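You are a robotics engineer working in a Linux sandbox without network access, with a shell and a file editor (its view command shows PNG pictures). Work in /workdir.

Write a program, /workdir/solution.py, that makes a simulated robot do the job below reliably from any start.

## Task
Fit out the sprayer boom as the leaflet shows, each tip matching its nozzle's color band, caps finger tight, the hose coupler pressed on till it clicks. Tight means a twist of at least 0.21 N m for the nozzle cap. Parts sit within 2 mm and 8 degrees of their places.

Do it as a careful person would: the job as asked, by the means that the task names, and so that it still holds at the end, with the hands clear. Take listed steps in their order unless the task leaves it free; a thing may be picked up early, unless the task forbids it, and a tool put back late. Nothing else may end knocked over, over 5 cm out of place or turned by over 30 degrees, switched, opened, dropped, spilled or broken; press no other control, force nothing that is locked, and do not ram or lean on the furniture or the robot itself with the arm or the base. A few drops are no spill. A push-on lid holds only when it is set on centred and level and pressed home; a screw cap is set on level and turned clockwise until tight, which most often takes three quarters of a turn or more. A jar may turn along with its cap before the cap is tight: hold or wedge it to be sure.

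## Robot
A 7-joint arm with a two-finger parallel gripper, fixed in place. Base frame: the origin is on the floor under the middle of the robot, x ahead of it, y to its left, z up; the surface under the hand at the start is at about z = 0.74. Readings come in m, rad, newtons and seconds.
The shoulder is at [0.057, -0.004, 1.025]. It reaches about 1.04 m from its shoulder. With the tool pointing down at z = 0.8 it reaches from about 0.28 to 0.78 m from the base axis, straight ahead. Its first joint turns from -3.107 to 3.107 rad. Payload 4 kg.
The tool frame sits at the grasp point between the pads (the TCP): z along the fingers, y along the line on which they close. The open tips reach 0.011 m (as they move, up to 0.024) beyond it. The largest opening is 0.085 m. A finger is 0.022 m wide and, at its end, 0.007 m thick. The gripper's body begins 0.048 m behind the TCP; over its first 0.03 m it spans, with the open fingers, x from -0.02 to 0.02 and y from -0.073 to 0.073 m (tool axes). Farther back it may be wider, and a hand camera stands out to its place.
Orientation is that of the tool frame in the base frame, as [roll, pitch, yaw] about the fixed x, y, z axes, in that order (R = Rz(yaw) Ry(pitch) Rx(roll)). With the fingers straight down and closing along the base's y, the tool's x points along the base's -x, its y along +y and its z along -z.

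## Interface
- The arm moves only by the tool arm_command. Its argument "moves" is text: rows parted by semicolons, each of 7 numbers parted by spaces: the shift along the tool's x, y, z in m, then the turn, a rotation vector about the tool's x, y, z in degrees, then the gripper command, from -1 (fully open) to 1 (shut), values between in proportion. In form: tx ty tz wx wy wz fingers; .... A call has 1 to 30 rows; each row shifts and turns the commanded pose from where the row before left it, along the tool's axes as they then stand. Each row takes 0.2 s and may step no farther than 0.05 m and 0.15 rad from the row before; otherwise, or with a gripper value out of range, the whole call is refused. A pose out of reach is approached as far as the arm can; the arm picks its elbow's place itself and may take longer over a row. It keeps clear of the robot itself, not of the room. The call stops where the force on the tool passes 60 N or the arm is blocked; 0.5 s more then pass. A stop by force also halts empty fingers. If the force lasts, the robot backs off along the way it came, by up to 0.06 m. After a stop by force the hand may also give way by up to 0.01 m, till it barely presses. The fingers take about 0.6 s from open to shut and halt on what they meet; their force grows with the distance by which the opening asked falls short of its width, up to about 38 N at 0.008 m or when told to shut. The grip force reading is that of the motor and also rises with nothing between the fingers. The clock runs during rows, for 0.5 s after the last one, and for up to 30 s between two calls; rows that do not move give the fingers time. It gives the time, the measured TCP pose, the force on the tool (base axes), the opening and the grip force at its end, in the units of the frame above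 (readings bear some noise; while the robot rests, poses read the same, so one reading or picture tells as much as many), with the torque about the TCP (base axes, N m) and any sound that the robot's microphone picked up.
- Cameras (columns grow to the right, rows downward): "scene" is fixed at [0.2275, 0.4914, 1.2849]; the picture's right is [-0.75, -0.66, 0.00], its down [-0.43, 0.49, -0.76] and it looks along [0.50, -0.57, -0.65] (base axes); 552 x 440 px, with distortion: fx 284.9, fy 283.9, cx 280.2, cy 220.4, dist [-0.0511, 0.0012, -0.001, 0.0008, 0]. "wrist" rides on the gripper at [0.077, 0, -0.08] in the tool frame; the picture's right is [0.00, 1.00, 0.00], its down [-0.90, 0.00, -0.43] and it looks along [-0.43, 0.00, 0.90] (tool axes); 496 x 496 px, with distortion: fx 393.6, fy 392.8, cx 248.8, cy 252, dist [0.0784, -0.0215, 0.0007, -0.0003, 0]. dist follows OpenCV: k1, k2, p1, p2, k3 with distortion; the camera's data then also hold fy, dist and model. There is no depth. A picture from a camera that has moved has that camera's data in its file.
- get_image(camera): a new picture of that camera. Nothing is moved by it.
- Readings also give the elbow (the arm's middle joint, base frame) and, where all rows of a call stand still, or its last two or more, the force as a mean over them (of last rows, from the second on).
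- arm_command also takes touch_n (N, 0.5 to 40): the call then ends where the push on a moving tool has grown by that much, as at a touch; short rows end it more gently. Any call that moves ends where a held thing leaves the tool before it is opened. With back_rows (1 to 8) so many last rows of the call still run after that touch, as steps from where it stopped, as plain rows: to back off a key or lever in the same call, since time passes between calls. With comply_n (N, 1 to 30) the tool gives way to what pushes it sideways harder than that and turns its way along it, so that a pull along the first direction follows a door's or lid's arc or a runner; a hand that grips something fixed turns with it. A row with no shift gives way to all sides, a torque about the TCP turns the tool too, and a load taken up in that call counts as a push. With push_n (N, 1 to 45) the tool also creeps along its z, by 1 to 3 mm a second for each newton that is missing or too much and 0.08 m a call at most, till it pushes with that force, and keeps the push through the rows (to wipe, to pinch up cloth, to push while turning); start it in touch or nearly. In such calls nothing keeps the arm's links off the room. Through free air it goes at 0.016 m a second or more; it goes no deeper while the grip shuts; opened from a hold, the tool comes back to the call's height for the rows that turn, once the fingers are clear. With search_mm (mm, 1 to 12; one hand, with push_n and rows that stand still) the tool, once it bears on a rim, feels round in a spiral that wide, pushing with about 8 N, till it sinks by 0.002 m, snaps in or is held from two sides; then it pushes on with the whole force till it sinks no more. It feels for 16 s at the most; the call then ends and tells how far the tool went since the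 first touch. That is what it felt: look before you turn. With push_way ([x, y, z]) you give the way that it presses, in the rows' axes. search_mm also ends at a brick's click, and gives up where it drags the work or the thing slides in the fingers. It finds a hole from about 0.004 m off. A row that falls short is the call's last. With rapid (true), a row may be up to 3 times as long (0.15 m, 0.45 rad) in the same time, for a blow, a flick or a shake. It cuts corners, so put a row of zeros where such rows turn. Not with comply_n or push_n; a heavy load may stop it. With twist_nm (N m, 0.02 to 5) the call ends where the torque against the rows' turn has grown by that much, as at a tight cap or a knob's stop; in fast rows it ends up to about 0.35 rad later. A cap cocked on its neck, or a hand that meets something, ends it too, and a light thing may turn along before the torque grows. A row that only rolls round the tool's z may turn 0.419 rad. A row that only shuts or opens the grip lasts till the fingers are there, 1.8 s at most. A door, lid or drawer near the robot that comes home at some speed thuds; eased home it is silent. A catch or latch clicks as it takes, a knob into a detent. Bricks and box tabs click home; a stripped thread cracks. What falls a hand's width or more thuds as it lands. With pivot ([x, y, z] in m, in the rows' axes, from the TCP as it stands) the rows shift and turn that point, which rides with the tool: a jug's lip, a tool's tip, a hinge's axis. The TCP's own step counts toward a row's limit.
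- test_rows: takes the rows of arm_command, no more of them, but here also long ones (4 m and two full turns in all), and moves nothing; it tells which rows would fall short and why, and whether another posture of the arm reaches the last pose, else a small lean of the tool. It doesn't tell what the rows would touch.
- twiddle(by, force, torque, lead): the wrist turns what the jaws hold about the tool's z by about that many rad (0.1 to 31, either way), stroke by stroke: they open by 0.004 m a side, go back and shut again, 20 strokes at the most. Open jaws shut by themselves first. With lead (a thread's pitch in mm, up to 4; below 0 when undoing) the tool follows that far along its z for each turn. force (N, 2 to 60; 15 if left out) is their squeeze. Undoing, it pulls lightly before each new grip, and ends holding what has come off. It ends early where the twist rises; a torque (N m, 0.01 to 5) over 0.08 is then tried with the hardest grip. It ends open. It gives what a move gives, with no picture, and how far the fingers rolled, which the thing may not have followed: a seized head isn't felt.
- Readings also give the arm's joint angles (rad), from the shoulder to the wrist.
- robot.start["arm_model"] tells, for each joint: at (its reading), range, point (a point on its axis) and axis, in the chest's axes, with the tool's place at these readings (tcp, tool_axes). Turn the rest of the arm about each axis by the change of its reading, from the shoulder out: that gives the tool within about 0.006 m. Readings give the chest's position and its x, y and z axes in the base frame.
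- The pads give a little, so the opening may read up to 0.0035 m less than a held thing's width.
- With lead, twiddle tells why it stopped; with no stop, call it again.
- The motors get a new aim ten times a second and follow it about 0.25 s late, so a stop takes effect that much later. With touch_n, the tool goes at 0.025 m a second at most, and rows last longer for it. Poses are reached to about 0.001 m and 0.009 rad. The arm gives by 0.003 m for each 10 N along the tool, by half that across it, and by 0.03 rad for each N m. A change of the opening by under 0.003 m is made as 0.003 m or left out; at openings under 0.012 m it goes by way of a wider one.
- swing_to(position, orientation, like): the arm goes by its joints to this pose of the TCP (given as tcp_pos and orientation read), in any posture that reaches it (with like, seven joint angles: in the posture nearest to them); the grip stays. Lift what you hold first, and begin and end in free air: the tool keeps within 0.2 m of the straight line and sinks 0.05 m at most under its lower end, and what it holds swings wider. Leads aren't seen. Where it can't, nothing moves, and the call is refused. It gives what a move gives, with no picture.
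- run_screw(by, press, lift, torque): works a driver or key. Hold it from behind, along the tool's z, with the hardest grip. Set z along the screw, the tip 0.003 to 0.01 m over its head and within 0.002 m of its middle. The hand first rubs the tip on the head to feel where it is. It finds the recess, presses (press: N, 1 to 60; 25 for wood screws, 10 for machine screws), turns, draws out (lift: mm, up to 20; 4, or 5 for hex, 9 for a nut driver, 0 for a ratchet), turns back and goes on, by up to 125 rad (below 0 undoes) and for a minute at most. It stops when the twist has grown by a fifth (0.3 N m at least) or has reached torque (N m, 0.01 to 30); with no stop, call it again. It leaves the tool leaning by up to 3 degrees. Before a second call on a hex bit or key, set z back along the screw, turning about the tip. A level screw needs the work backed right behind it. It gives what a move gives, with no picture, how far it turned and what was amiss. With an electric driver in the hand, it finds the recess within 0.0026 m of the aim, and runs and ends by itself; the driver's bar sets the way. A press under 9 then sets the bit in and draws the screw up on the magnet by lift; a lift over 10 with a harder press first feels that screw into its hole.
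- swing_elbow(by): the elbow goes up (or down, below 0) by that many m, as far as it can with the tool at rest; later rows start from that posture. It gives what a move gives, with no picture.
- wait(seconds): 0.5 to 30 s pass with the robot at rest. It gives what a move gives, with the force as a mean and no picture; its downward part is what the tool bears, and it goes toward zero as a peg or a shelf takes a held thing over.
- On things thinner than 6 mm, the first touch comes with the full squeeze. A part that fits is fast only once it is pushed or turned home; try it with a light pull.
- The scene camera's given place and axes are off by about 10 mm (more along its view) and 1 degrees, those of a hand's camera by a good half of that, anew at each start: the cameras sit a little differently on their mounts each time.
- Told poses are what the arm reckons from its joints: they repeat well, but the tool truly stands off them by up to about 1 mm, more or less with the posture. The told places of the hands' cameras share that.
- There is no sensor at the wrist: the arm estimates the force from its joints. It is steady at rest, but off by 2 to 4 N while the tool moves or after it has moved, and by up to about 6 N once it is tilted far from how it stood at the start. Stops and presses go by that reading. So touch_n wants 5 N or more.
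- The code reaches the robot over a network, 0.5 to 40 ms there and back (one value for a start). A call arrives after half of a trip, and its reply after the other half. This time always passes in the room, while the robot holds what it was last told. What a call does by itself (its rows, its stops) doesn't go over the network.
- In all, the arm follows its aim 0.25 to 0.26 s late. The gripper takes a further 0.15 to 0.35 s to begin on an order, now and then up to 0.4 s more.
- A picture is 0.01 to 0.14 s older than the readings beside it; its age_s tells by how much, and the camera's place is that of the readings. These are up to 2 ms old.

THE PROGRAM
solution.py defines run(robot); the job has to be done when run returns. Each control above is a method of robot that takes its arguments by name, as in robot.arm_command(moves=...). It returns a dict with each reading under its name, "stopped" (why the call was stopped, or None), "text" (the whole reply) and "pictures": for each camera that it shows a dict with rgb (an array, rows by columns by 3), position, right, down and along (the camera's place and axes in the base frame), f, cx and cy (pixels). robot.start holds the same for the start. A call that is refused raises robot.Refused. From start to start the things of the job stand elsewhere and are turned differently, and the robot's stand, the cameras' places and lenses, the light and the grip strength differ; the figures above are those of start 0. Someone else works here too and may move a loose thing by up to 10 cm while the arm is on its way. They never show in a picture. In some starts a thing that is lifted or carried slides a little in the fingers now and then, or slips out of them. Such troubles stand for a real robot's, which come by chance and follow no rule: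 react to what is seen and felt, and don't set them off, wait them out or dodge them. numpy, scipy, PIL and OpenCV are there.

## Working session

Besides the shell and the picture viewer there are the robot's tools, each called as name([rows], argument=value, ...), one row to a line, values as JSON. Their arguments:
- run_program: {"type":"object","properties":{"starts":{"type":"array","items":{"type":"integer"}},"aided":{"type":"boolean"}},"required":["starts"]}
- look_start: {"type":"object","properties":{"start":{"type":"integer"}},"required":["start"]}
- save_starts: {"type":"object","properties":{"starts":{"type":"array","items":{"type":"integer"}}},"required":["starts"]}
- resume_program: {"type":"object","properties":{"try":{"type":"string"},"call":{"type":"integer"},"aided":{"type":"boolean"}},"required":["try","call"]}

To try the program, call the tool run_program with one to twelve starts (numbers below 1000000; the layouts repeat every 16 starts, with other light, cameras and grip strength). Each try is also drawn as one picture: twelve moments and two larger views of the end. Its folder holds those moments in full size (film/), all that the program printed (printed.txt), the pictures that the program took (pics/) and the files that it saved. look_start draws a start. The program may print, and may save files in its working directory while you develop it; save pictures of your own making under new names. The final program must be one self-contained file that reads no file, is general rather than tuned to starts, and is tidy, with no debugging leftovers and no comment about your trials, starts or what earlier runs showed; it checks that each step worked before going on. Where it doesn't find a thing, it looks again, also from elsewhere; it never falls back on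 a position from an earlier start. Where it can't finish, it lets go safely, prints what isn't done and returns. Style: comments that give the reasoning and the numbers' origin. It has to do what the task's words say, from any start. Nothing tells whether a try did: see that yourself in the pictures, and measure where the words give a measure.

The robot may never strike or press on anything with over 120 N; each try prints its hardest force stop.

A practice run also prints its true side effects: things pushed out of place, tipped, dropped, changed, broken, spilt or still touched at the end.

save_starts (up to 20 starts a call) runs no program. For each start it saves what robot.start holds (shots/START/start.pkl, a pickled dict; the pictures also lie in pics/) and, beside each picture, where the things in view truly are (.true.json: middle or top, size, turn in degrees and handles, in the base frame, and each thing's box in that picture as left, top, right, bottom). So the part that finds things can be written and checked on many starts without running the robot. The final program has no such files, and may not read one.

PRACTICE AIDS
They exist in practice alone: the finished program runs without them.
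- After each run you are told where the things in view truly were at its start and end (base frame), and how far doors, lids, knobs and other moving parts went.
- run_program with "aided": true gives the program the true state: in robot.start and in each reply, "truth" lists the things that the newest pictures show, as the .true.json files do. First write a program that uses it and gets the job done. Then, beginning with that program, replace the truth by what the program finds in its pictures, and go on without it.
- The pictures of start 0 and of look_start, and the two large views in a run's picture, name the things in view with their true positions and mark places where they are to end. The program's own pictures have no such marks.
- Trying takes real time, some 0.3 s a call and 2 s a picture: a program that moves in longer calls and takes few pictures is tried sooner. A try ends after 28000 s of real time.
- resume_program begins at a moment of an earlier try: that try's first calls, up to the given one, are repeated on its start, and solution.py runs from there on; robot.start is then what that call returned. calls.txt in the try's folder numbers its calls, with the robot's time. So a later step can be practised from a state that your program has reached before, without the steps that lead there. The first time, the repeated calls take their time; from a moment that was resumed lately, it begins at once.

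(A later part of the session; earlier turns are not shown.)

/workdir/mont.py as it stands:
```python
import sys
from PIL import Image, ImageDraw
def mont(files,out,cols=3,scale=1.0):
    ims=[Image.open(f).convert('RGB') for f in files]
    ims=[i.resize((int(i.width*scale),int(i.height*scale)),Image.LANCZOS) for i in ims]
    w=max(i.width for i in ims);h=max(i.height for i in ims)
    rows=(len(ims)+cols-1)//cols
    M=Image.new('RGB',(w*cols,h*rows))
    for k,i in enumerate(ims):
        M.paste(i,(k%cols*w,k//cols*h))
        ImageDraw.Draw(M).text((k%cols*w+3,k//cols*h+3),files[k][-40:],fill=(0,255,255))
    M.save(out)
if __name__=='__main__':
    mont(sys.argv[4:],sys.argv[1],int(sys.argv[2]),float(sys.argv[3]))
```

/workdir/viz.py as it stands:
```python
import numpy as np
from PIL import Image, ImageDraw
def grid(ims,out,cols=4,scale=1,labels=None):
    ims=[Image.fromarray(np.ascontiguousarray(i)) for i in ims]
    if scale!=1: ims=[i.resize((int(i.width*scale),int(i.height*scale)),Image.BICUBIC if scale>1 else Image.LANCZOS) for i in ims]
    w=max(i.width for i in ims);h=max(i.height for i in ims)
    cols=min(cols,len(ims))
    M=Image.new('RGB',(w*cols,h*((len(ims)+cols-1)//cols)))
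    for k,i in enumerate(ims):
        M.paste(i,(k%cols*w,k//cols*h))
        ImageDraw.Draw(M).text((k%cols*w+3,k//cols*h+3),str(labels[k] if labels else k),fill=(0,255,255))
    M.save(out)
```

View /workdir/v/a.png

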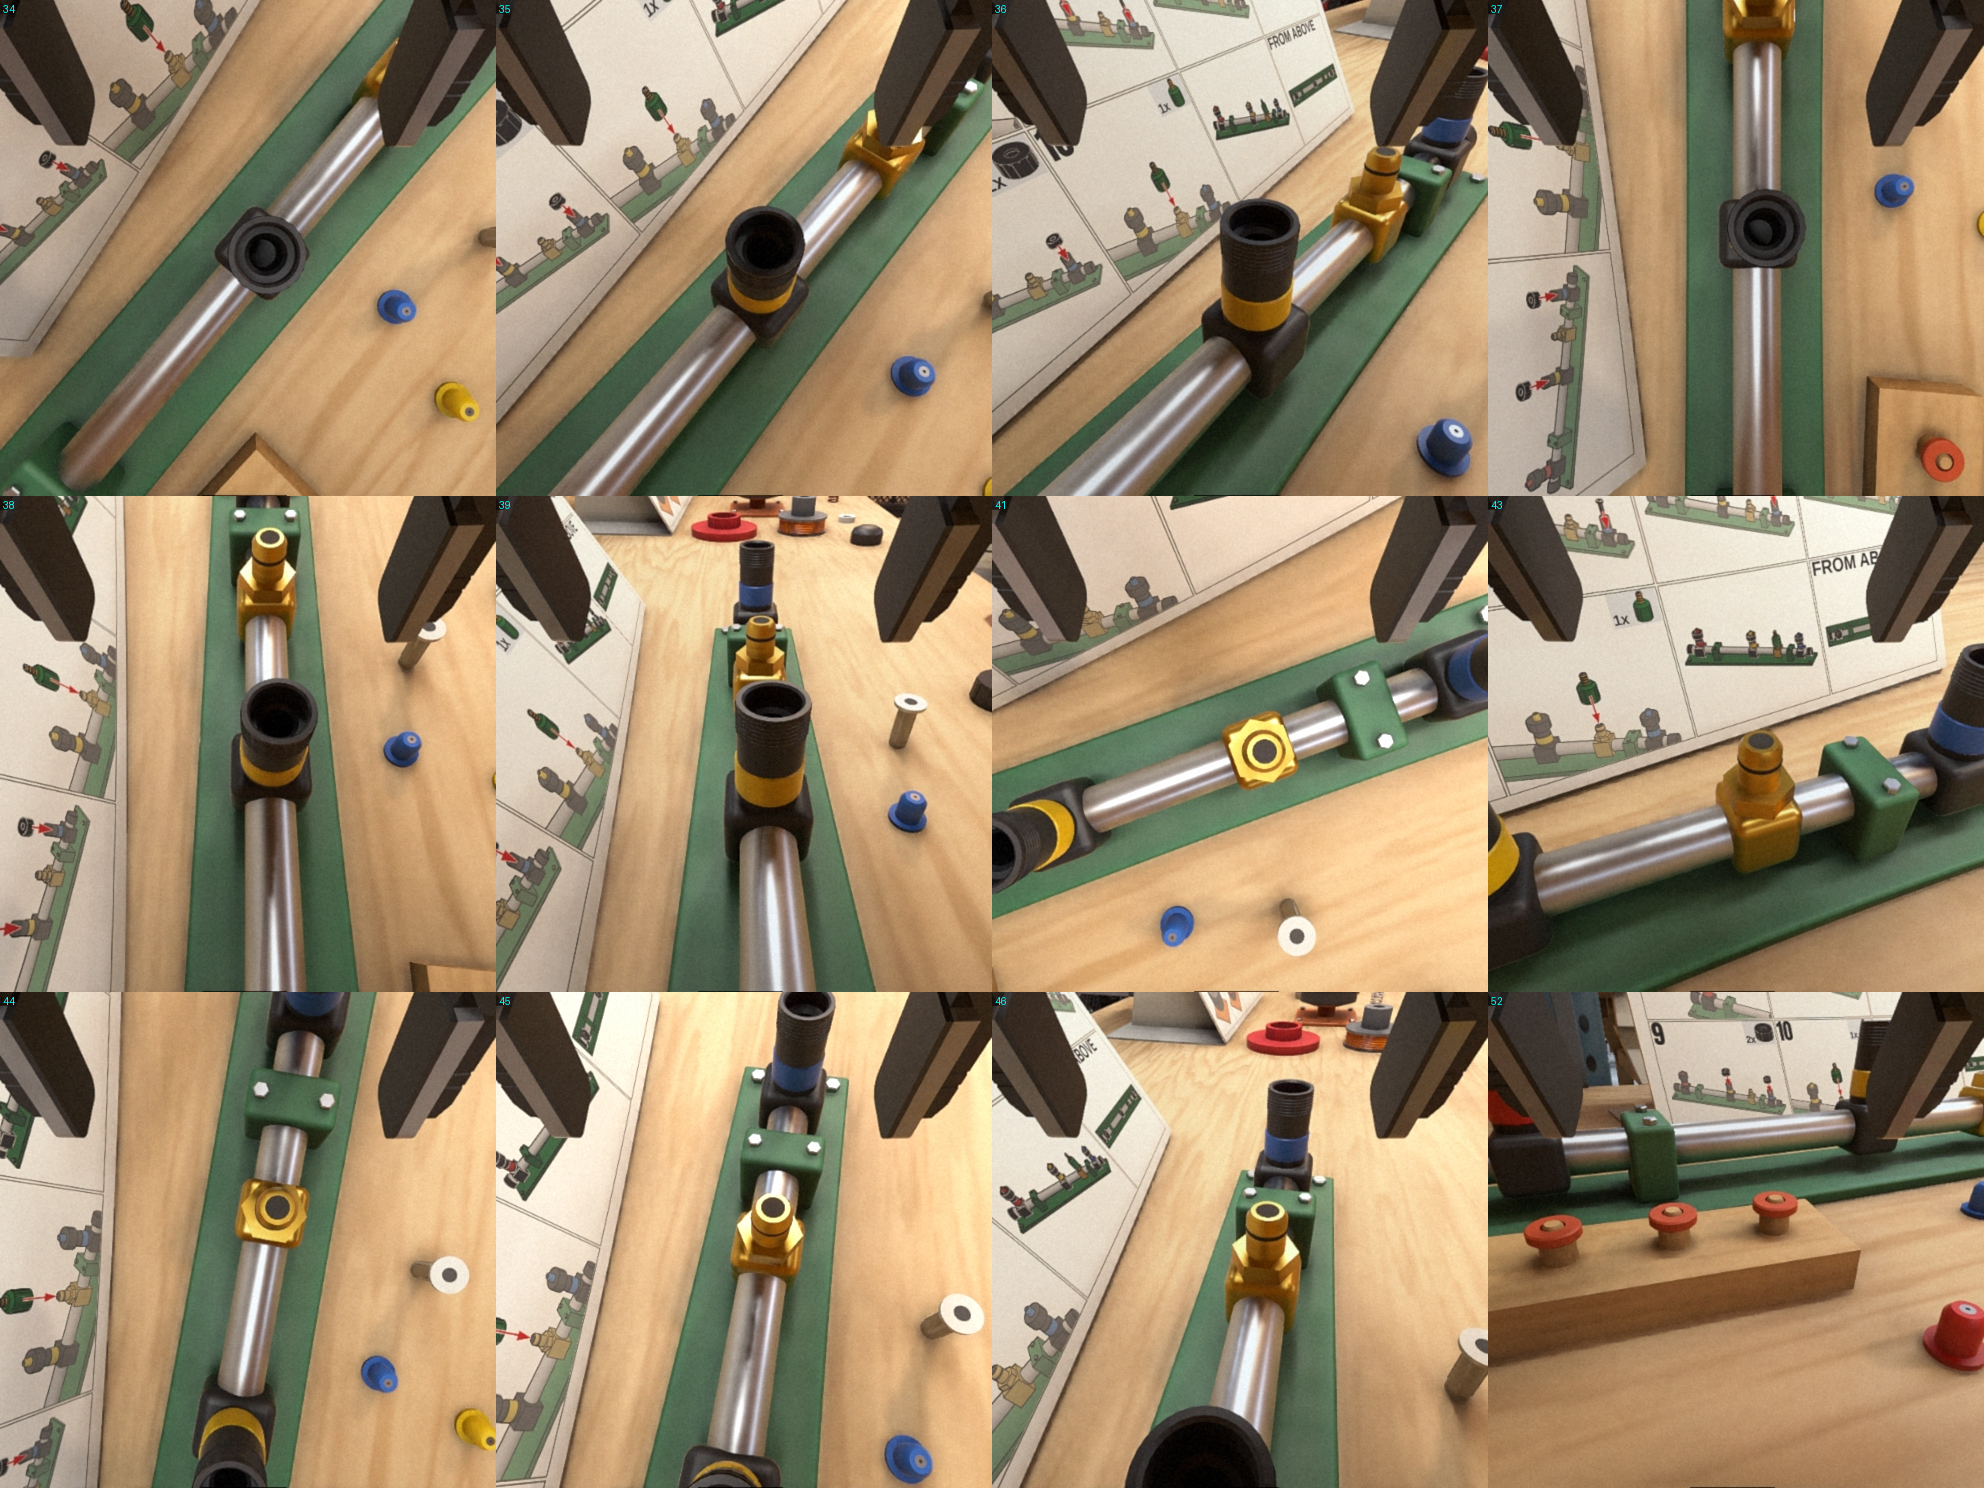

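```bash
cd /workdir; cat > ba.py <<'E'
import pickle,sys,numpy as np,cv2
from scipy.spatial.transform import Rotation as Rot
from scipy.optimize import least_squares
import scipy.sparse as sp, scipy.sparse.linalg as spl
run=sys.argv[1]
P=pickle.load(open(f'runs/{run}/pics.pkl','rb'))
c=P[0][0]; K=np.array([[c['f'],0,c['cx']],[0,c['fy'],c['cy']],[0,0,1]]); D=np.array(c['dist'])
def orth(M):
    u,_,v=np.linalg.svd(M); return u@v
camR=np.array([orth(np.stack([p[0]['right'],p[0]['down'],p[0]['along']],1)) for p in P]); camp=np.array([p[0]['position'] for p in P])
tp=np.array([p[1][0] for p in P]); tR=np.array([p[1][1] for p in P])
mt=np.einsum('nji,nj->ni',tR,camp-tp); mR=Rot.from_matrix(np.einsum('nji,njk->nik',tR,camR))
print('told mount',mt.mean(0)*1000,mt.std(0)*1000,np.round(mR.mean().as_matrix(),4),np.degrees((mR*mR.mean().inv()).as_rotvec().std(0)))
mt0=mt.mean(0); mR0=mR.mean().as_matrix()
tR=camR@mR0.T; tp=camp-tR@mt0
N=57
sift=cv2.SIFT_create(contrastThreshold=0.015,enable_precise_upscale=True)
mask=np.full((496,496),255,np.uint8); mask[335:,:135]=0; mask[335:,385:]=0
F=[]
for p in P[:N]:
    k,d=sift.detectAndCompute(cv2.cvtColor(p[0]['rgb'],cv2.COLOR_RGB2GRAY),mask)
    keep=[i for i,q in enumerate(k) if q.size<9]
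    uv=np.array([k[i].pt for i in keep]); xy=cv2.undistortPoints(uv[:,None],K,D)[:,0]
    F.append((uv,xy,d[keep]))
bf=cv2.BFMatcher()
obs=[];X=[]
for i in range(N):
    for j in range(i+1,N):
        m=[a for a,b in bf.knnMatch(F[i][2],F[j][2],k=2) if a.distance<0.7*b.distance]
        if len(m)<8: continue
        a=np.array([q.queryIdx for q in m]);b=np.array([q.trainIdx for q in m])
        da=np.c_[F[i][1][a],np.ones(len(a))]@camR[i].T; db=np.c_[F[j][1][b],np.ones(len(a))]@camR[j].T
        da/=np.linalg.norm(da,axis=1)[:,None];db/=np.linalg.norm(db,axis=1)[:,None]
        w=camp[j]-camp[i]; cs=(da*db).sum(1); s=(da@w-cs*(db@w))/(1-cs**2); t=(cs*(da@w)-db@w)/(1-cs**2)
        A=camp[i]+s[:,None]*da;B=camp[j]+t[:,None]*db
        ok=(np.linalg.norm(A-B,axis=1)<0.01)&(s>0.05)&(s<0.5)&(t>0.05)&(t<0.5)&(cs<0.995)&(A[:,2]>0.72)
        for k in np.where(ok)[0][:60]:
            obs.append((i,len(X),*F[i][0][a[k]]));obs.append((j,len(X),*F[j][0][b[k]]));X.append((A[k]+B[k])/2)
obs=np.array(obs);X=np.array(X);print(len(X),'pairs')
vi=obs[:,0].astype(int);pi=obs[:,1].astype(int);uv=obs[:,2:]
def proj(g,dv,X):
    R=Rot.from_rotvec(dv[:,3:]).as_matrix()@tR[:N]; t=tp[:N]+dv[:,:3]
    C=t+R@(mt0+g[:3]); Q=R@Rot.from_rotvec(g[3:6]).as_matrix()@mR0
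    q=np.einsum('nji,nj->ni',Q[vi],X[pi]-C[vi]); x=q[:,0]/q[:,2];y=q[:,1]/q[:,2];r=x*x+y*y
    k=1+(D[0]+g[9])*r+D[1]*r*r
    return np.c_[(K[0,0]+g[6])*(x*k+2*D[2]*x*y+D[3]*(r+2*x*x))+K[0,2]+g[7],(K[1,1]+g[6])*(y*k+D[2]*(r+2*y*y)+2*D[3]*x*y)+K[1,2]+g[8]]-uv
def solve(g,dv,X,sp_,sr,intr,scales):
    for sc in scales:
        r=proj(g,dv,X); e=np.linalg.norm(r,axis=1); w=np.repeat(1/np.sqrt(1+(e/sc)**2),2); M=len(r)*2;rows=np.arange(M)
        I=[];J=[];V=[];h=1e-6
        for k in range(10):
            d=np.zeros(10);d[k]=h;I.append(rows);J.append(np.full(M,k));V.append(((proj(g+d,dv,X)-r)/h).ravel()*w)
        for k in range(6):
            d=np.zeros(6);d[k]=h;I.append(rows);J.append(np.repeat(10+vi*6+k,2));V.append(((proj(g,dv+d,X)-r)/h).ravel()*w)
        for k in range(3):
            d=np.zeros(3);d[k]=h;I.append(rows);J.append(np.repeat(10+N*6+pi*3+k,2));V.append(((proj(g,dv,X+d)-r)/h).ravel()*w)
        A=sp.csr_matrix((np.concatenate(V),(np.concatenate(I),np.concatenate(J))))/0.3
        pr=np.r_[np.zeros(6),np.full(4,0 if intr else 1e14),np.tile([1/sp_**2]*3+[1/sr**2]*3,N)]
        n=len(pr);H=(A.T@A).tocsr();b=A.T@(r.ravel()*w/0.3); b[:n]+=pr*np.r_[g,dv.ravel()]
        Hp=H[n:,n:].tobsr((3,3)); Hp.data=np.linalg.inv(Hp.data+1e3*np.eye(3)); B=H[:n,n:]
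        S=H[:n,:n].toarray()+np.diag(pr)-(B@Hp@B.T).toarray()
        dx=-np.linalg.solve(S,b[:n]-B@(Hp@b[n:])); dX=-Hp@(b[n:]+B.T@dx)
        g=g+dx[:10];dv=dv+dx[10:].reshape(N,6);X=X+dX.reshape(-1,3)
    print('med',np.median(e).round(3),'mount',np.round((mt0+g[:3])*1000,2),np.round(np.degrees(g[3:6]),3),'intr',np.round(g[6:],3),'dv',np.round(dv[:,:3].std(0)*1000,2),np.round(np.degrees(dv[:,3:].std(0)),3))
    z=X[:,2];z=z[abs(z-0.74)<0.003];print('  table',np.median(z))
    return g,dv,X
g,dv,X=solve(np.zeros(10),np.zeros((N,6)),X,1e-6,1e-6,False,[10,5,3,2,1,1,.5,.5,.5])
g1,dv1,X1=solve(g,dv,X,3e-4,1e-3,False,[1,.5,.3,.3,.3,.3])
g2,dv2,X2=solve(g1,dv1,X1,3e-4,1e-3,True,[.3]*5)
if len(sys.argv)>2: print(np.round(np.c_[dv1[:,:3]*1000,np.degrees(dv1[:,3:])],2)[:31])
dv=np.r_[dv1,np.repeat(dv1[-1:],len(P)-N,0)]
R=Rot.from_rotvec(dv[:,3:]).as_matrix()@tR; t=tp+dv[:,:3]
mR=Rot.from_rotvec(g1[3:6]).as_matrix()@mR0; mt=mt0+g1[:3]
pickle.dump(dict(C=t+R@mt,Q=R@mR,K=K,D=D,mt=mt,mR=mR,mt0=mt0,mR0=mR0,X=X1),open(f'runs/{run}/ba.pkl','wb'))
E
time python3 ba.py 005_start0 v; python3 ba.py 005_start16; python3 -c "import cv2,scipy,numpy;print(cv2.__version__,scipy.__version__,numpy.__version__)"
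```

```text
told mount [ 76.50555632  -0.21940354 -79.04324897] [0.74989857 0.67499383 0.2747323 ] [[-1.500e-03 -9.027e-01 -4.302e-01]
 [ 1.000e+00 -1.300e-03 -7.000e-04]
 [ 1.000e-04 -4.302e-01  9.027e-01]] [0.04878511 0.0377632  0.03293223]
38404 pairs
med 0.21 mount [ 82.72  -3.52 -79.33] [-0.028 -0.205 -0.123] intr [-0. -0. -0. -0.] dv [0. 0. 0.] [0. 0. 0.]
  table 0.7398457524701043
med 0.097 mount [ 82.53  -3.26 -79.09] [ 0.041 -0.181 -0.163] intr [ 0. -0. -0.  0.] dv [0.2  0.2  0.18] [0.033 0.038 0.03 ]
  table 0.7397818043891662
med 0.094 mount [ 82.62  -3.37 -79.16] [ 0.069 -0.17  -0.168] intr [ 0.105 -0.38  -0.175  0.001] dv [0.2  0.2  0.17] [0.033 0.04  0.027]
  table 0.7397770593688436
[[ 0.43  0.32 -0.05 -0.06  0.02 -0.01]
 [ 0.4   0.05 -0.03 -0.    0.05  0.01]
 [ 0.27  0.18  0.09 -0.08  0.02 -0.05]
 [ 0.08 -0.11  0.24 -0.02  0.   -0.  ]
 [-0.26  0.02  0.    0.02 -0.03 -0.02]
 [-0.08  0.15 -0.24  0.03 -0.    0.01]
 [ 0.01 -0.12  0.16  0.02  0.04  0.01]
 [-0.07 -0.23  0.13 -0.02 -0.02 -0.02]
 [ 0.18 -0.19  0.2   0.   -0.02 -0.03]
 [ 0.17 -0.45  0.08  0.04 -0.05  0.04]
 [ 0.1  -0.13 -0.09 -0.09 -0.02 -0.02]
 [ 0.27 -0.21  0.3  -0.03  0.04  0.01]
 [ 0.   -0.17  0.02  0.02  0.04  0.1 ]
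 [ 0.03 -0.03  0.11  0.01 -0.1   0.02]
 [ 0.18 -0.17  0.28  0.03  0.02 -0.05]
 [-0.14  0.06 -0.09 -0.01 -0.01  0.02]
 [-0.19 -0.09  0.25  0.02 -0.06  0.03]
 [-0.07 -0.06  0.36 -0.06 -0.01 -0.03]
 [-0.17  0.25  0.15  0.02 -0.02 -0.03]
 [ 0.29 -0.09  0.14 -0.02  0.04 -0.02]
 [ 0.16  0.01  0.22  0.01  0.03  0.01]
 [ 0.09 -0.08 -0.08  0.07  0.   -0.02]
 [-0.05  0.16 -0.1  -0.05 -0.   -0.03]
 [ 0.01 -0.1   0.05  0.07 -0.03  0.03]
 [-0.06  0.03 -0.05  0.   -0.07  0.04]
 [-0.15 -0.07 -0.25 -0.03  0.   -0.02]
 [ 0.04  0.34 -0.09 -0.04  0.03 -0.01]
 [-0.03  0.15  0.07  0.05 -0.03  0.03]
 [ 0.04 -0.32 -0.03  0.01 -0.04  0.02]
 [ 0.19  0.08 -0.01 -0.01 -0.06  0.03]
 [-0.13  0.34  0.12  0.04 -0.01  0.02]]
told mount [ 76.64797072  -0.4695692  -78.97880458] [0.86116609 0.85708238 0.28987856] [[ 1.300e-03 -9.030e-01 -4.297e-01]
 [ 1.000e+00  1.200e-03  6.000e-04]
 [-0.000e+00 -4.297e-01  9.030e-01]] [0.0642087  0.0607978  0.03639651]
26620 pairs
med 0.174 mount [ 79.25   2.82 -74.57] [-0.462 -0.23  -0.059] intr [ 0. -0. -0.  0.] dv [0. 0. 0.] [0. 0. 0.]
  table 0.7393413354096325
med 0.09 mount [ 79.13   2.66 -74.84] [-0.487 -0.189 -0.06 ] intr [ 0. -0. -0.  0.] dv [0.16 0.18 0.16] [0.036 0.035 0.034]
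  table 0.7391937847305138
med 0.087 mount [ 79.33   2.59 -75.14] [-0.461 -0.188 -0.061] intr [ 0.662 -0.293 -0.129  0.002] dv [0.16 0.18 0.17] [0.036 0.035 0.031]
  table 0.7392723406405703
4.12.0 1.16.1 2.3.5
real	0m24.529s
user	0m33.869s
sys	0m1.534s
```

```bash
cd /workdir; python3 - <<'E'
import pickle,numpy as np
from scipy.spatial.transform import Rotation as Rot
np.set_printoptions(suppress=True,linewidth=200,precision=2)
for run in ('005_start0','005_start16'):
    P=pickle.load(open(f'runs/{run}/pics.pkl','rb'))
    camR=np.array([np.stack([p[0]['right'],p[0]['down'],p[0]['along']],1) for p in P]); camp=np.array([p[0]['position'] for p in P])
    tp=np.array([p[1][0] for p in P]); tR=np.array([p[1][1] for p in P])
    A=np.concatenate([np.c_[R,np.eye(3)] for R in tR]); x=np.linalg.lstsq(A,(camp-tp).ravel(),rcond=None)[0]
    print(x*1000,(A@x-(camp-tp).ravel()).reshape(-1,3).std(0)*1000)
    a=np.arcsin(0.43);m=np.array([[0,-np.cos(a),-np.sin(a)],[1,0,0],[0,-np.sin(a),np.cos(a)]])
    d=Rot.from_matrix(camR@m.T@tR.transpose(0,2,1)).as_rotvec()
    x=np.linalg.lstsq(A,d.ravel(),rcond=None)[0]; print(x*1000,(A@x-d.ravel()).reshape(-1,3).std(0)*1000)
    print(np.c_[d*1000,Rot.from_matrix(tR).as_euler('xyz')*1000,Rot.from_matrix(camR@m.T).as_euler('xyz')*1000][:12])
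E
sed 's/^tR=camR@mR0.T; tp=camp-tR@mt0//; s/^pickle.dump.*//' ba.py > ba2.py; python3 ba2.py 005_start0
```

```text
[ 76.91   0.02 -79.92   0.27  -1.06  -0.91] [0.17 0.16 0.13]
[ 0.13 -0.29 -0.18  0.18  0.09 -1.75] [0.64 0.6  0.62]
[[    0.86     0.37    -2.59 -3140.      -5.    2969.   -3140.78    -5.52  2966.41]
 [   -0.22    -0.83    -1.05  3140.      -2.    2356.    3139.56    -1.26  2354.95]
 [    0.68     0.53    -2.12  3141.      -1.    1749.    3141.4     -1.76  1746.88]
 [    0.3      0.96    -0.65 -3140.      -2.    1138.   -3139.      -1.87  1137.34]
 [   -1.19     1.      -1.73  3140.      -4.     525.    3139.47    -2.54   523.27]
 [    0.09     0.13    -1.83 -3141.      -2.       0.   -3140.91    -1.87    -1.83]
 [    0.82    -0.32    -1.72 -3140.      -2.    -522.   -3139.13    -1.86  -523.72]
 [    0.8      0.08    -2.25 -3140.      -2.   -1136.   -3139.73    -1.24 -1138.25]
 [   -1.02     0.69    -2.13 -3141.19     4.   -1745.    3141.49     2.88 -1747.13]
 [    0.7     -0.36    -2.41 -3140.       0.   -2354.   -3140.24     0.75 -2356.41]
 [    0.28    -0.81    -0.86 -3140.    -440.   -2358.   -3139.59  -439.22 -2359.03]
 [    0.05     1.09    -1.62  3140.       2.   -2355.    3139.19     1.27 -2356.62]]
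[ 76.96   0.02 -79.87  -0.3   -1.28  -0.94] [0.16 0.17 0.19]
[-0.1  -0.23 -0.21  0.9   1.02  1.16] [0.64 0.63 0.57]
[[    1.37    -0.82     1.85 -3141.      -2.    2965.    3140.69    -1.43  2966.86]
 [    1.13    -0.5      1.17 -3140.      -2.    2358.   -3141.16    -2.45  2359.17]
 [    0.96     0.17     1.56 -3138.      -2.    1744.   -3138.      -2.97  1745.56]
 [   -0.9      1.54     1.95 -3140.       1.    1131.   -3138.99     2.47  1132.95]
 [    0.64     1.29     2.23 -3137.       2.     525.   -3135.8      2.79   527.23]
 [    0.31     1.8      0.27 -3141.       0.      -3.   -3140.69     1.8     -2.73]
 [    1.1      0.52     1.72 -3140.       0.    -524.   -3139.31     1.    -522.28]
 [    0.69     0.07     1.48 -3140.       2.   -1136.   -3139.78     2.66 -1134.52]
 [    0.77     2.28     1.24 -3141.       0.   -1745.    3139.81     0.37 -1743.76]
 [    0.14     0.81     1.44 -3140.       2.   -2355.   -3140.67     1.53 -2353.56]
 [    1.66     2.44     1.7  -3141.    -434.   -2357.    3138.99  -434.56 -2353.96]
 [    0.28     0.42     0.74 -3138.      -2.   -2354.   -3138.49    -2.1  -2353.26]]
told mount [ 76.50555632  -0.21940354 -79.04324897] [0.74989857 0.67499383 0.2747323 ] [[-1.500e-03 -9.027e-01 -4.302e-01]
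 [ 1.000e+00 -1.300e-03 -7.000e-04]
 [ 1.000e-04 -4.302e-01  9.027e-01]] [0.04878511 0.0377632  0.03293223]
38404 pairs
med 0.194 mount [ 83.28  -3.09 -80.01] [ 0.041 -0.257 -0.183] intr [-0. -0.  0. -0.] dv [0. 0. 0.] [0. 0. 0.]
  table 0.7403973995873832
med 0.097 mount [ 82.92  -3.07 -79.92] [ 0.041 -0.19  -0.214] intr [ 0. -0. -0.  0.] dv [0.17 0.2  0.2 ] [0.034 0.042 0.038]
  table 0.7404461297304084
med 0.094 mount [ 83.    -3.18 -80.01] [ 0.068 -0.177 -0.216] intr [ 0.084 -0.379 -0.16   0.001] dv [0.17 0.2  0.2 ] [0.032 0.043 0.037]
  table 0.7404332084080415
```

```bash
cd /workdir; sed -i 's/^tR=camR@mR0.T; tp=camp-tR@mt0//' ba.py; python3 ba.py 005_start0 >/dev/null; python3 ba.py 005_start16 | tail -4; cat > geo.py <<'E'
import pickle,numpy as np,cv2
from scipy.ndimage import map_coordinates
from scipy.optimize import least_squares
from viz import grid
np.set_printoptions(suppress=True,linewidth=200,precision=2)
class V:
    def __init__(s,rgb,C,Q,K,D): s.rgb=rgb;s.C=C;s.Q=Q;s.K=K;s.D=D;s.f=rgb.astype(np.float32)
    def proj(s,X):
        X=np.asarray(X,float);q=(X.reshape(-1,3)-s.C)@s.Q
        return cv2.projectPoints(q,np.zeros(3),np.zeros(3),s.K,s.D)[0].reshape(X.shape[:-1]+(2,))
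    def ray(s,uv):
        xy=cv2.undistortPoints(np.array(uv,float).reshape(-1,1,2),s.K,s.D)[:,0]
        return np.c_[xy,np.ones(len(xy))]@s.Q.T
    def samp(s,uv): return cv2.remap(s.f,uv[...,0].astype(np.float32),uv[...,1].astype(np.float32),cv2.INTER_CUBIC)
def load(run):
    P=pickle.load(open(f'runs/{run}/pics.pkl','rb'));B=pickle.load(open(f'runs/{run}/ba.pkl','rb'))
    return [V(p[0]['rgb'],B['C'][i],B['Q'][i],B['K'],B['D']) for i,p in enumerate(P)],B,P
def plane(v,c,e1,e2,half,res=1e-4,gam=1,ticks=True):
    g=np.arange(-half,half+1e-9,res);X=np.array(c)+g[None,:,None]*e1-g[:,None,None]*e2
    im=np.clip(v.samp(v.proj(X)),0,255);im=(255*(im/255)**gam).astype(np.uint8)
    n=len(g)//2
    if ticks:
        for k in range(-int(half*1000),int(half*1000)+1):
            p=n+int(round(k*1e-3/res));L=6 if k%5==0 else 2
            cv2.line(im,(p,n-L),(p,n+L),(0,255,0),1);cv2.line(im,(n-L,p),(n+L,p),(0,255,0),1)
    return im
def top(v,c,half,**k): return plane(v,c,np.array([1.,0,0]),np.array([0,1.,0]),half,**k)
def side(v,c,half,**k):
    d=np.array(c)-v.C;e=np.cross(d,[0,0,1]);return plane(v,c,e/np.linalg.norm(e),np.array([0,0,1.]),half,**k)
def edges(v,uv,n,w):
    s=np.arange(-w-.5,w+.51,.25);pr=v.samp(uv[:,None]+s[None,:,None]*n[:,None])
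    g=np.linalg.norm(pr[:,4:]-pr[:,:-4],axis=2);s=s[2:-2]
    k=np.clip(g.argmax(1),1,len(s)-2);i=np.arange(len(k));a,b,c=g[i,k-1],g[i,k],g[i,k+1]
    return s[k]+.25*np.clip(.5*(a-c)/np.minimum(a-2*b+c,-1e-6),-1,1),b
def ringfit(vs,x,arc=(0,180),ws=(4,3,2,1.5,1.5),fix=()):
    x=np.array(x,float);free=[i for i in range(4) if i not in fix]
    def pts(v,x):
        d=v.C-x[:3];a0=np.arctan2(d[1],d[0]);a=np.radians(np.linspace(arc[0],arc[1],30));return a0+np.r_[a,-a]
    def P(v,x,a): return v.proj(x[:3]+x[3]*np.c_[np.cos(a),np.sin(a),0*a])
    for w in ws:
        O=[]
        for v in vs:
            a=pts(v,x);u=P(v,x,a);t=P(v,x,a+1e-3)-u;n=np.c_[t[:,1],-t[:,0]];n/=np.linalg.norm(n,axis=1)[:,None]
            s,g=edges(v,u,n,w);O.append((v,a,u+s[:,None]*n,n))
        def f(y):
            z=x.copy();z[free]=y/1000;return np.concatenate([((P(v,z,a)-u)*n).sum(1) for v,a,u,n in O])
        r=least_squares(f,x[free]*1000,loss='cauchy',f_scale=w/5);x[free]=r.x/1000
    return x*1000,np.median(abs(r.fun)).round(2)
E
python3 - <<'E'
from geo import *
vs,B,P=load('005_start0')
x,e=ringfit([vs[i] for i in range(31,40)],[0.6025,0.095,0.822,0.0125],arc=(100,180),ws=(14,10,8,6,4,3,2,1.5));print(x,e)
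c=x[:3]/1000
grid([top(vs[34],c,0.018,res=6e-5,gam=.5),top(vs[37],c,0.018,res=6e-5,gam=.5),side(vs[36],c,0.018,res=6e-5,gam=.5),side(vs[40],c-[0,0,0.02],0.03,gam=.5),side(vs[40],c-[0,0.085,0.02],0.03,gam=.7),side(vs[49],[0.505,0.018,0.76],0.024,res=8e-5)],'v/a.png',3)
E
```

```text
med 0.09 mount [ 79.37   3.14 -75.55] [-0.498 -0.22  -0.026] intr [ 0. -0. -0. -0.] dv [0.15 0.16 0.13] [0.035 0.037 0.037]
  table 0.7398364928803124
med 0.087 mount [ 79.58   3.09 -75.83] [-0.468 -0.22  -0.032] intr [ 0.667 -0.297 -0.167  0.001] dv [0.15 0.15 0.13] [0.036 0.036 0.036]
  table 0.7399120000297492
[598.39  95.81 818.97  17.45] 0.96
```

View /workdir/v/a.png

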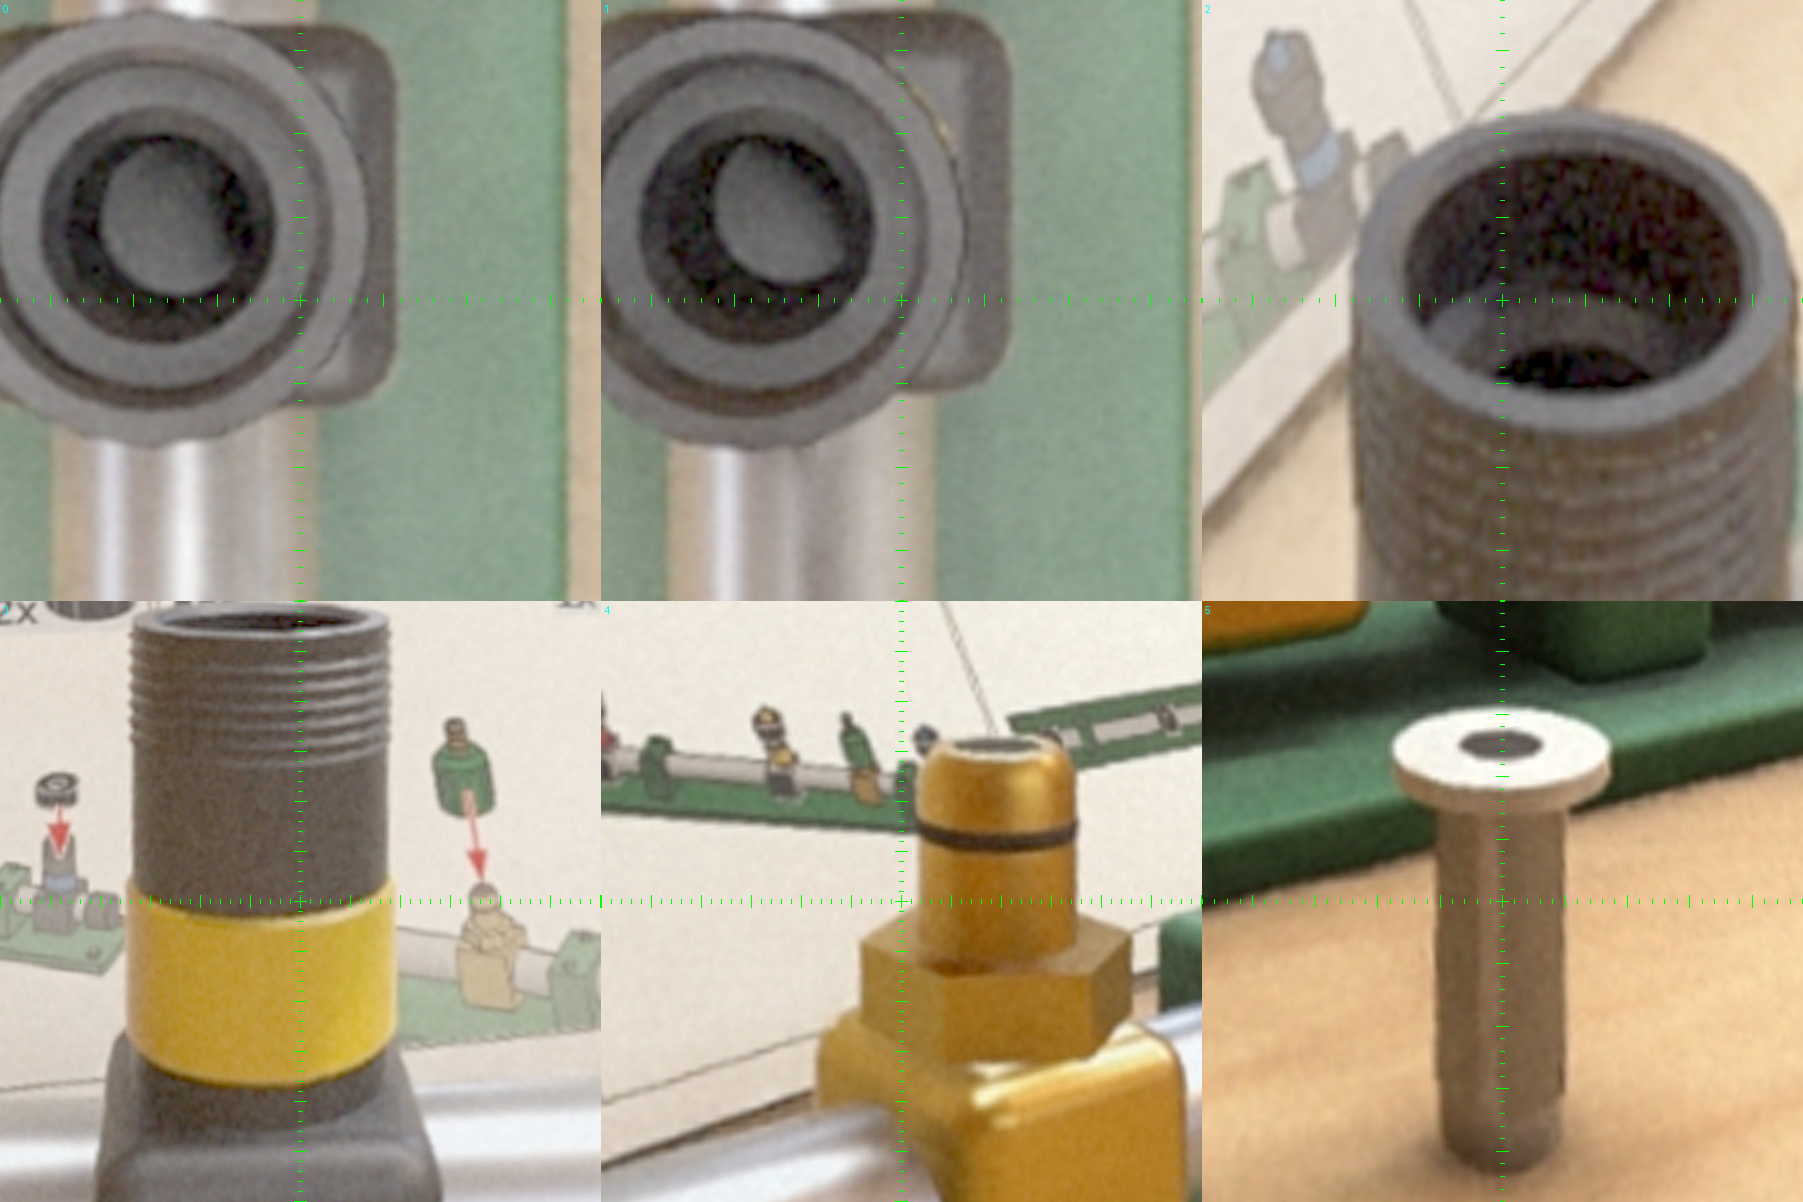

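```bash
cd /workdir; python3 - <<'E'
from geo import *
for run in ('005_start16','005_start0'):
    vs,B,P=load(run)
    S=lambda *I:[vs[i] for i in I]
    x,e=ringfit(S(32,33,35,36,38,39,40),[0.590,0.100,0.827,0.0122],arc=(100,180),ws=(6,4,3,2,1.5));print('rim',x,e)
    c=x[:3]/1000
    print('band top',ringfit(S(32,33,35,36,38,39,40),[*c[:2],0.801,0.0125],arc=(0,60)))
    print('band top',ringfit(S(32,33,35,36,38,39,40),[*c[:2],0.801,0.0125],arc=(0,60),fix=(0,1)))
    print('band bot',ringfit(S(32,33,35,36,38,39,40),[*c[:2],0.787,0.013],arc=(0,70)))
    print('band bot',ringfit(S(32,33,35,36,38,39,40),[*c[:2],0.787,0.013],arc=(0,70),fix=(0,1)))
    print('inner near',ringfit(S(32,33,35,36,38,39),[*c[:2],0.827,0.010],arc=(0,60),fix=(0,1),ws=(2,1.5,1)))
    print('inner far',ringfit(S(32,33,35,36,38,39),[*c[:2],0.826,0.0095],arc=(120,180),fix=(0,1),ws=(2,1.5,1)))
    print('bore',ringfit(S(31,32,34,35,37,38),[*c[:2],0.819,0.007],arc=(100,180),fix=(0,1),ws=(3,2,1.5,1)))
    x,e=ringfit(S(41,42,43,44,45,46),[0.590,0.015,0.814,0.0045],ws=(6,4,3,2,1.5));print('inlet',x,e);ci=x[:3]/1000
    x,e=ringfit(S(47,48,49,41,44,45,46),[0.505,0.018,0.772,0.0033],ws=(3,2,1.5));print('str hole',x,e);cs=x[:3]/1000
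    print('str top',ringfit(S(47,48,49,41,44,45,46),[*cs,0.0085],ws=(2,1.5)))
    x,e=ringfit(S(47,48,49,41,44,37,38,39),[0.518,0.076,0.756,0.0025],ws=(3,2,1.5));print('tip eye',x,e);ct=x[:3]/1000
    x,e=ringfit(S(50,51,52),[0.511,0.240,0.771,0.009],arc=(90,180),ws=(3,2,1.5));print('washer',x,e);cw=x[:3]/1000
    print('washer bot',ringfit(S(50,51,52),[*cw[:2],0.767,0.009],arc=(0,80),ws=(3,2,1.5),fix=(0,1)))
    x,e=ringfit(S(53,54,55),[0.423,-0.03,0.756,0.0065],ws=(3,2,1.5));print('cap hole',x,e);cc=x[:3]/1000
    print('cap top',ringfit(S(53,54,55),[*cc,0.0162],arc=(90,180),ws=(3,2,1.5)))
grid([side(vs[40],c-[0,0,0.02],0.025,gam=.5),side(vs[40],ci-[0,0,0.02],0.025,gam=.7),side(vs[49],ct-[0,0,0.008],0.0125,res=5e-5),side(vs[52],cw,0.0125,res=5e-5),top(vs[50],cw,0.0125,res=5e-5),top(vs[53],cc,0.025,gam=.6),side(vs[55],cc,0.025,gam=.6),top(vs[53],[0.402,0.051,0.7555],0.03,res=1.2e-4)],'v/a.png',4)
grid([p[0]['rgb'][280:] for p in P[56:]],'v/b.png',2,scale=2)
E
python3 mont.py v/c.png 2 1.6 $(ls runs/005_start0/pics/*scene.png | tail -2)
```

```text
rim [589.98 100.24 827.98  11.93] 0.19
band top (array([589.99, 100.25, 804.05,  11.97]), np.float64(0.1))
band top (array([589.98, 100.24, 804.05,  11.98]), np.float64(0.1))
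band bot (array([590.13,  99.69, 784.54,  11.52]), np.float64(0.65))
band bot (array([589.98, 100.24, 785.98,  11.92]), np.float64(0.53))
inner near (array([589.98, 100.24, 828.07,  10.26]), np.float64(0.19))
inner far (array([589.98, 100.24, 827.11,   9.39]), np.float64(0.15))
bore (array([589.98, 100.24, 820.05,   7.09]), np.float64(0.26))
inlet [590.02  15.5  815.01   6.13] 1.0
str hole [504.93  18.03 772.19   3.43] 0.41
str top (array([504.92,  18.04, 772.06,   8.65]), np.float64(0.4))
tip eye [517.71  76.13 756.55   2.14] 0.21
washer [511.45 239.16 770.59   8.41] 0.28
washer bot (array([511.45, 239.16, 767.08,   8.95]), np.float64(0.33))
cap hole [422.59 -29.97 756.09   6.47] 0.36
cap top (array([422.62, -29.91, 755.85,  16.62]), np.float64(0.24))
rim [589.87 100.3  828.52  12.  ] 0.21
band top (array([589.86, 100.37, 804.64,  11.89]), np.float64(0.21))
band top (array([589.87, 100.3 , 804.65,  11.93]), np.float64(0.21))
band bot (array([590.11,  99.65, 784.91,  11.6 ]), np.float64(0.8))
band bot (array([589.87, 100.3 , 784.96,  11.17]), np.float64(0.82))
inner near (array([589.87, 100.3 , 826.31,   9.49]), np.float64(0.61))
inner far (array([589.87, 100.3 , 827.46,   9.6 ]), np.float64(0.16))
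bore (array([589.87, 100.3 , 820.9 ,   7.06]), np.float64(0.19))
inlet [589.83  14.92 814.33   6.27] 1.05
str hole [504.73  18.17 772.71   3.36] 0.23
str top (array([504.7 ,  18.16, 772.59,   8.62]), np.float64(0.25))
tip eye [517.46  76.23 757.17   2.17] 0.24
washer [511.18 239.53 771.44   8.45] 0.22
washer bot (array([511.18, 239.53, 767.75,   8.55]), np.float64(0.35))
cap hole [422.55 -29.61 756.55   6.38] 0.19
cap top (array([422.48, -29.7 , 756.27,  16.64]), np.float64(0.25))
```

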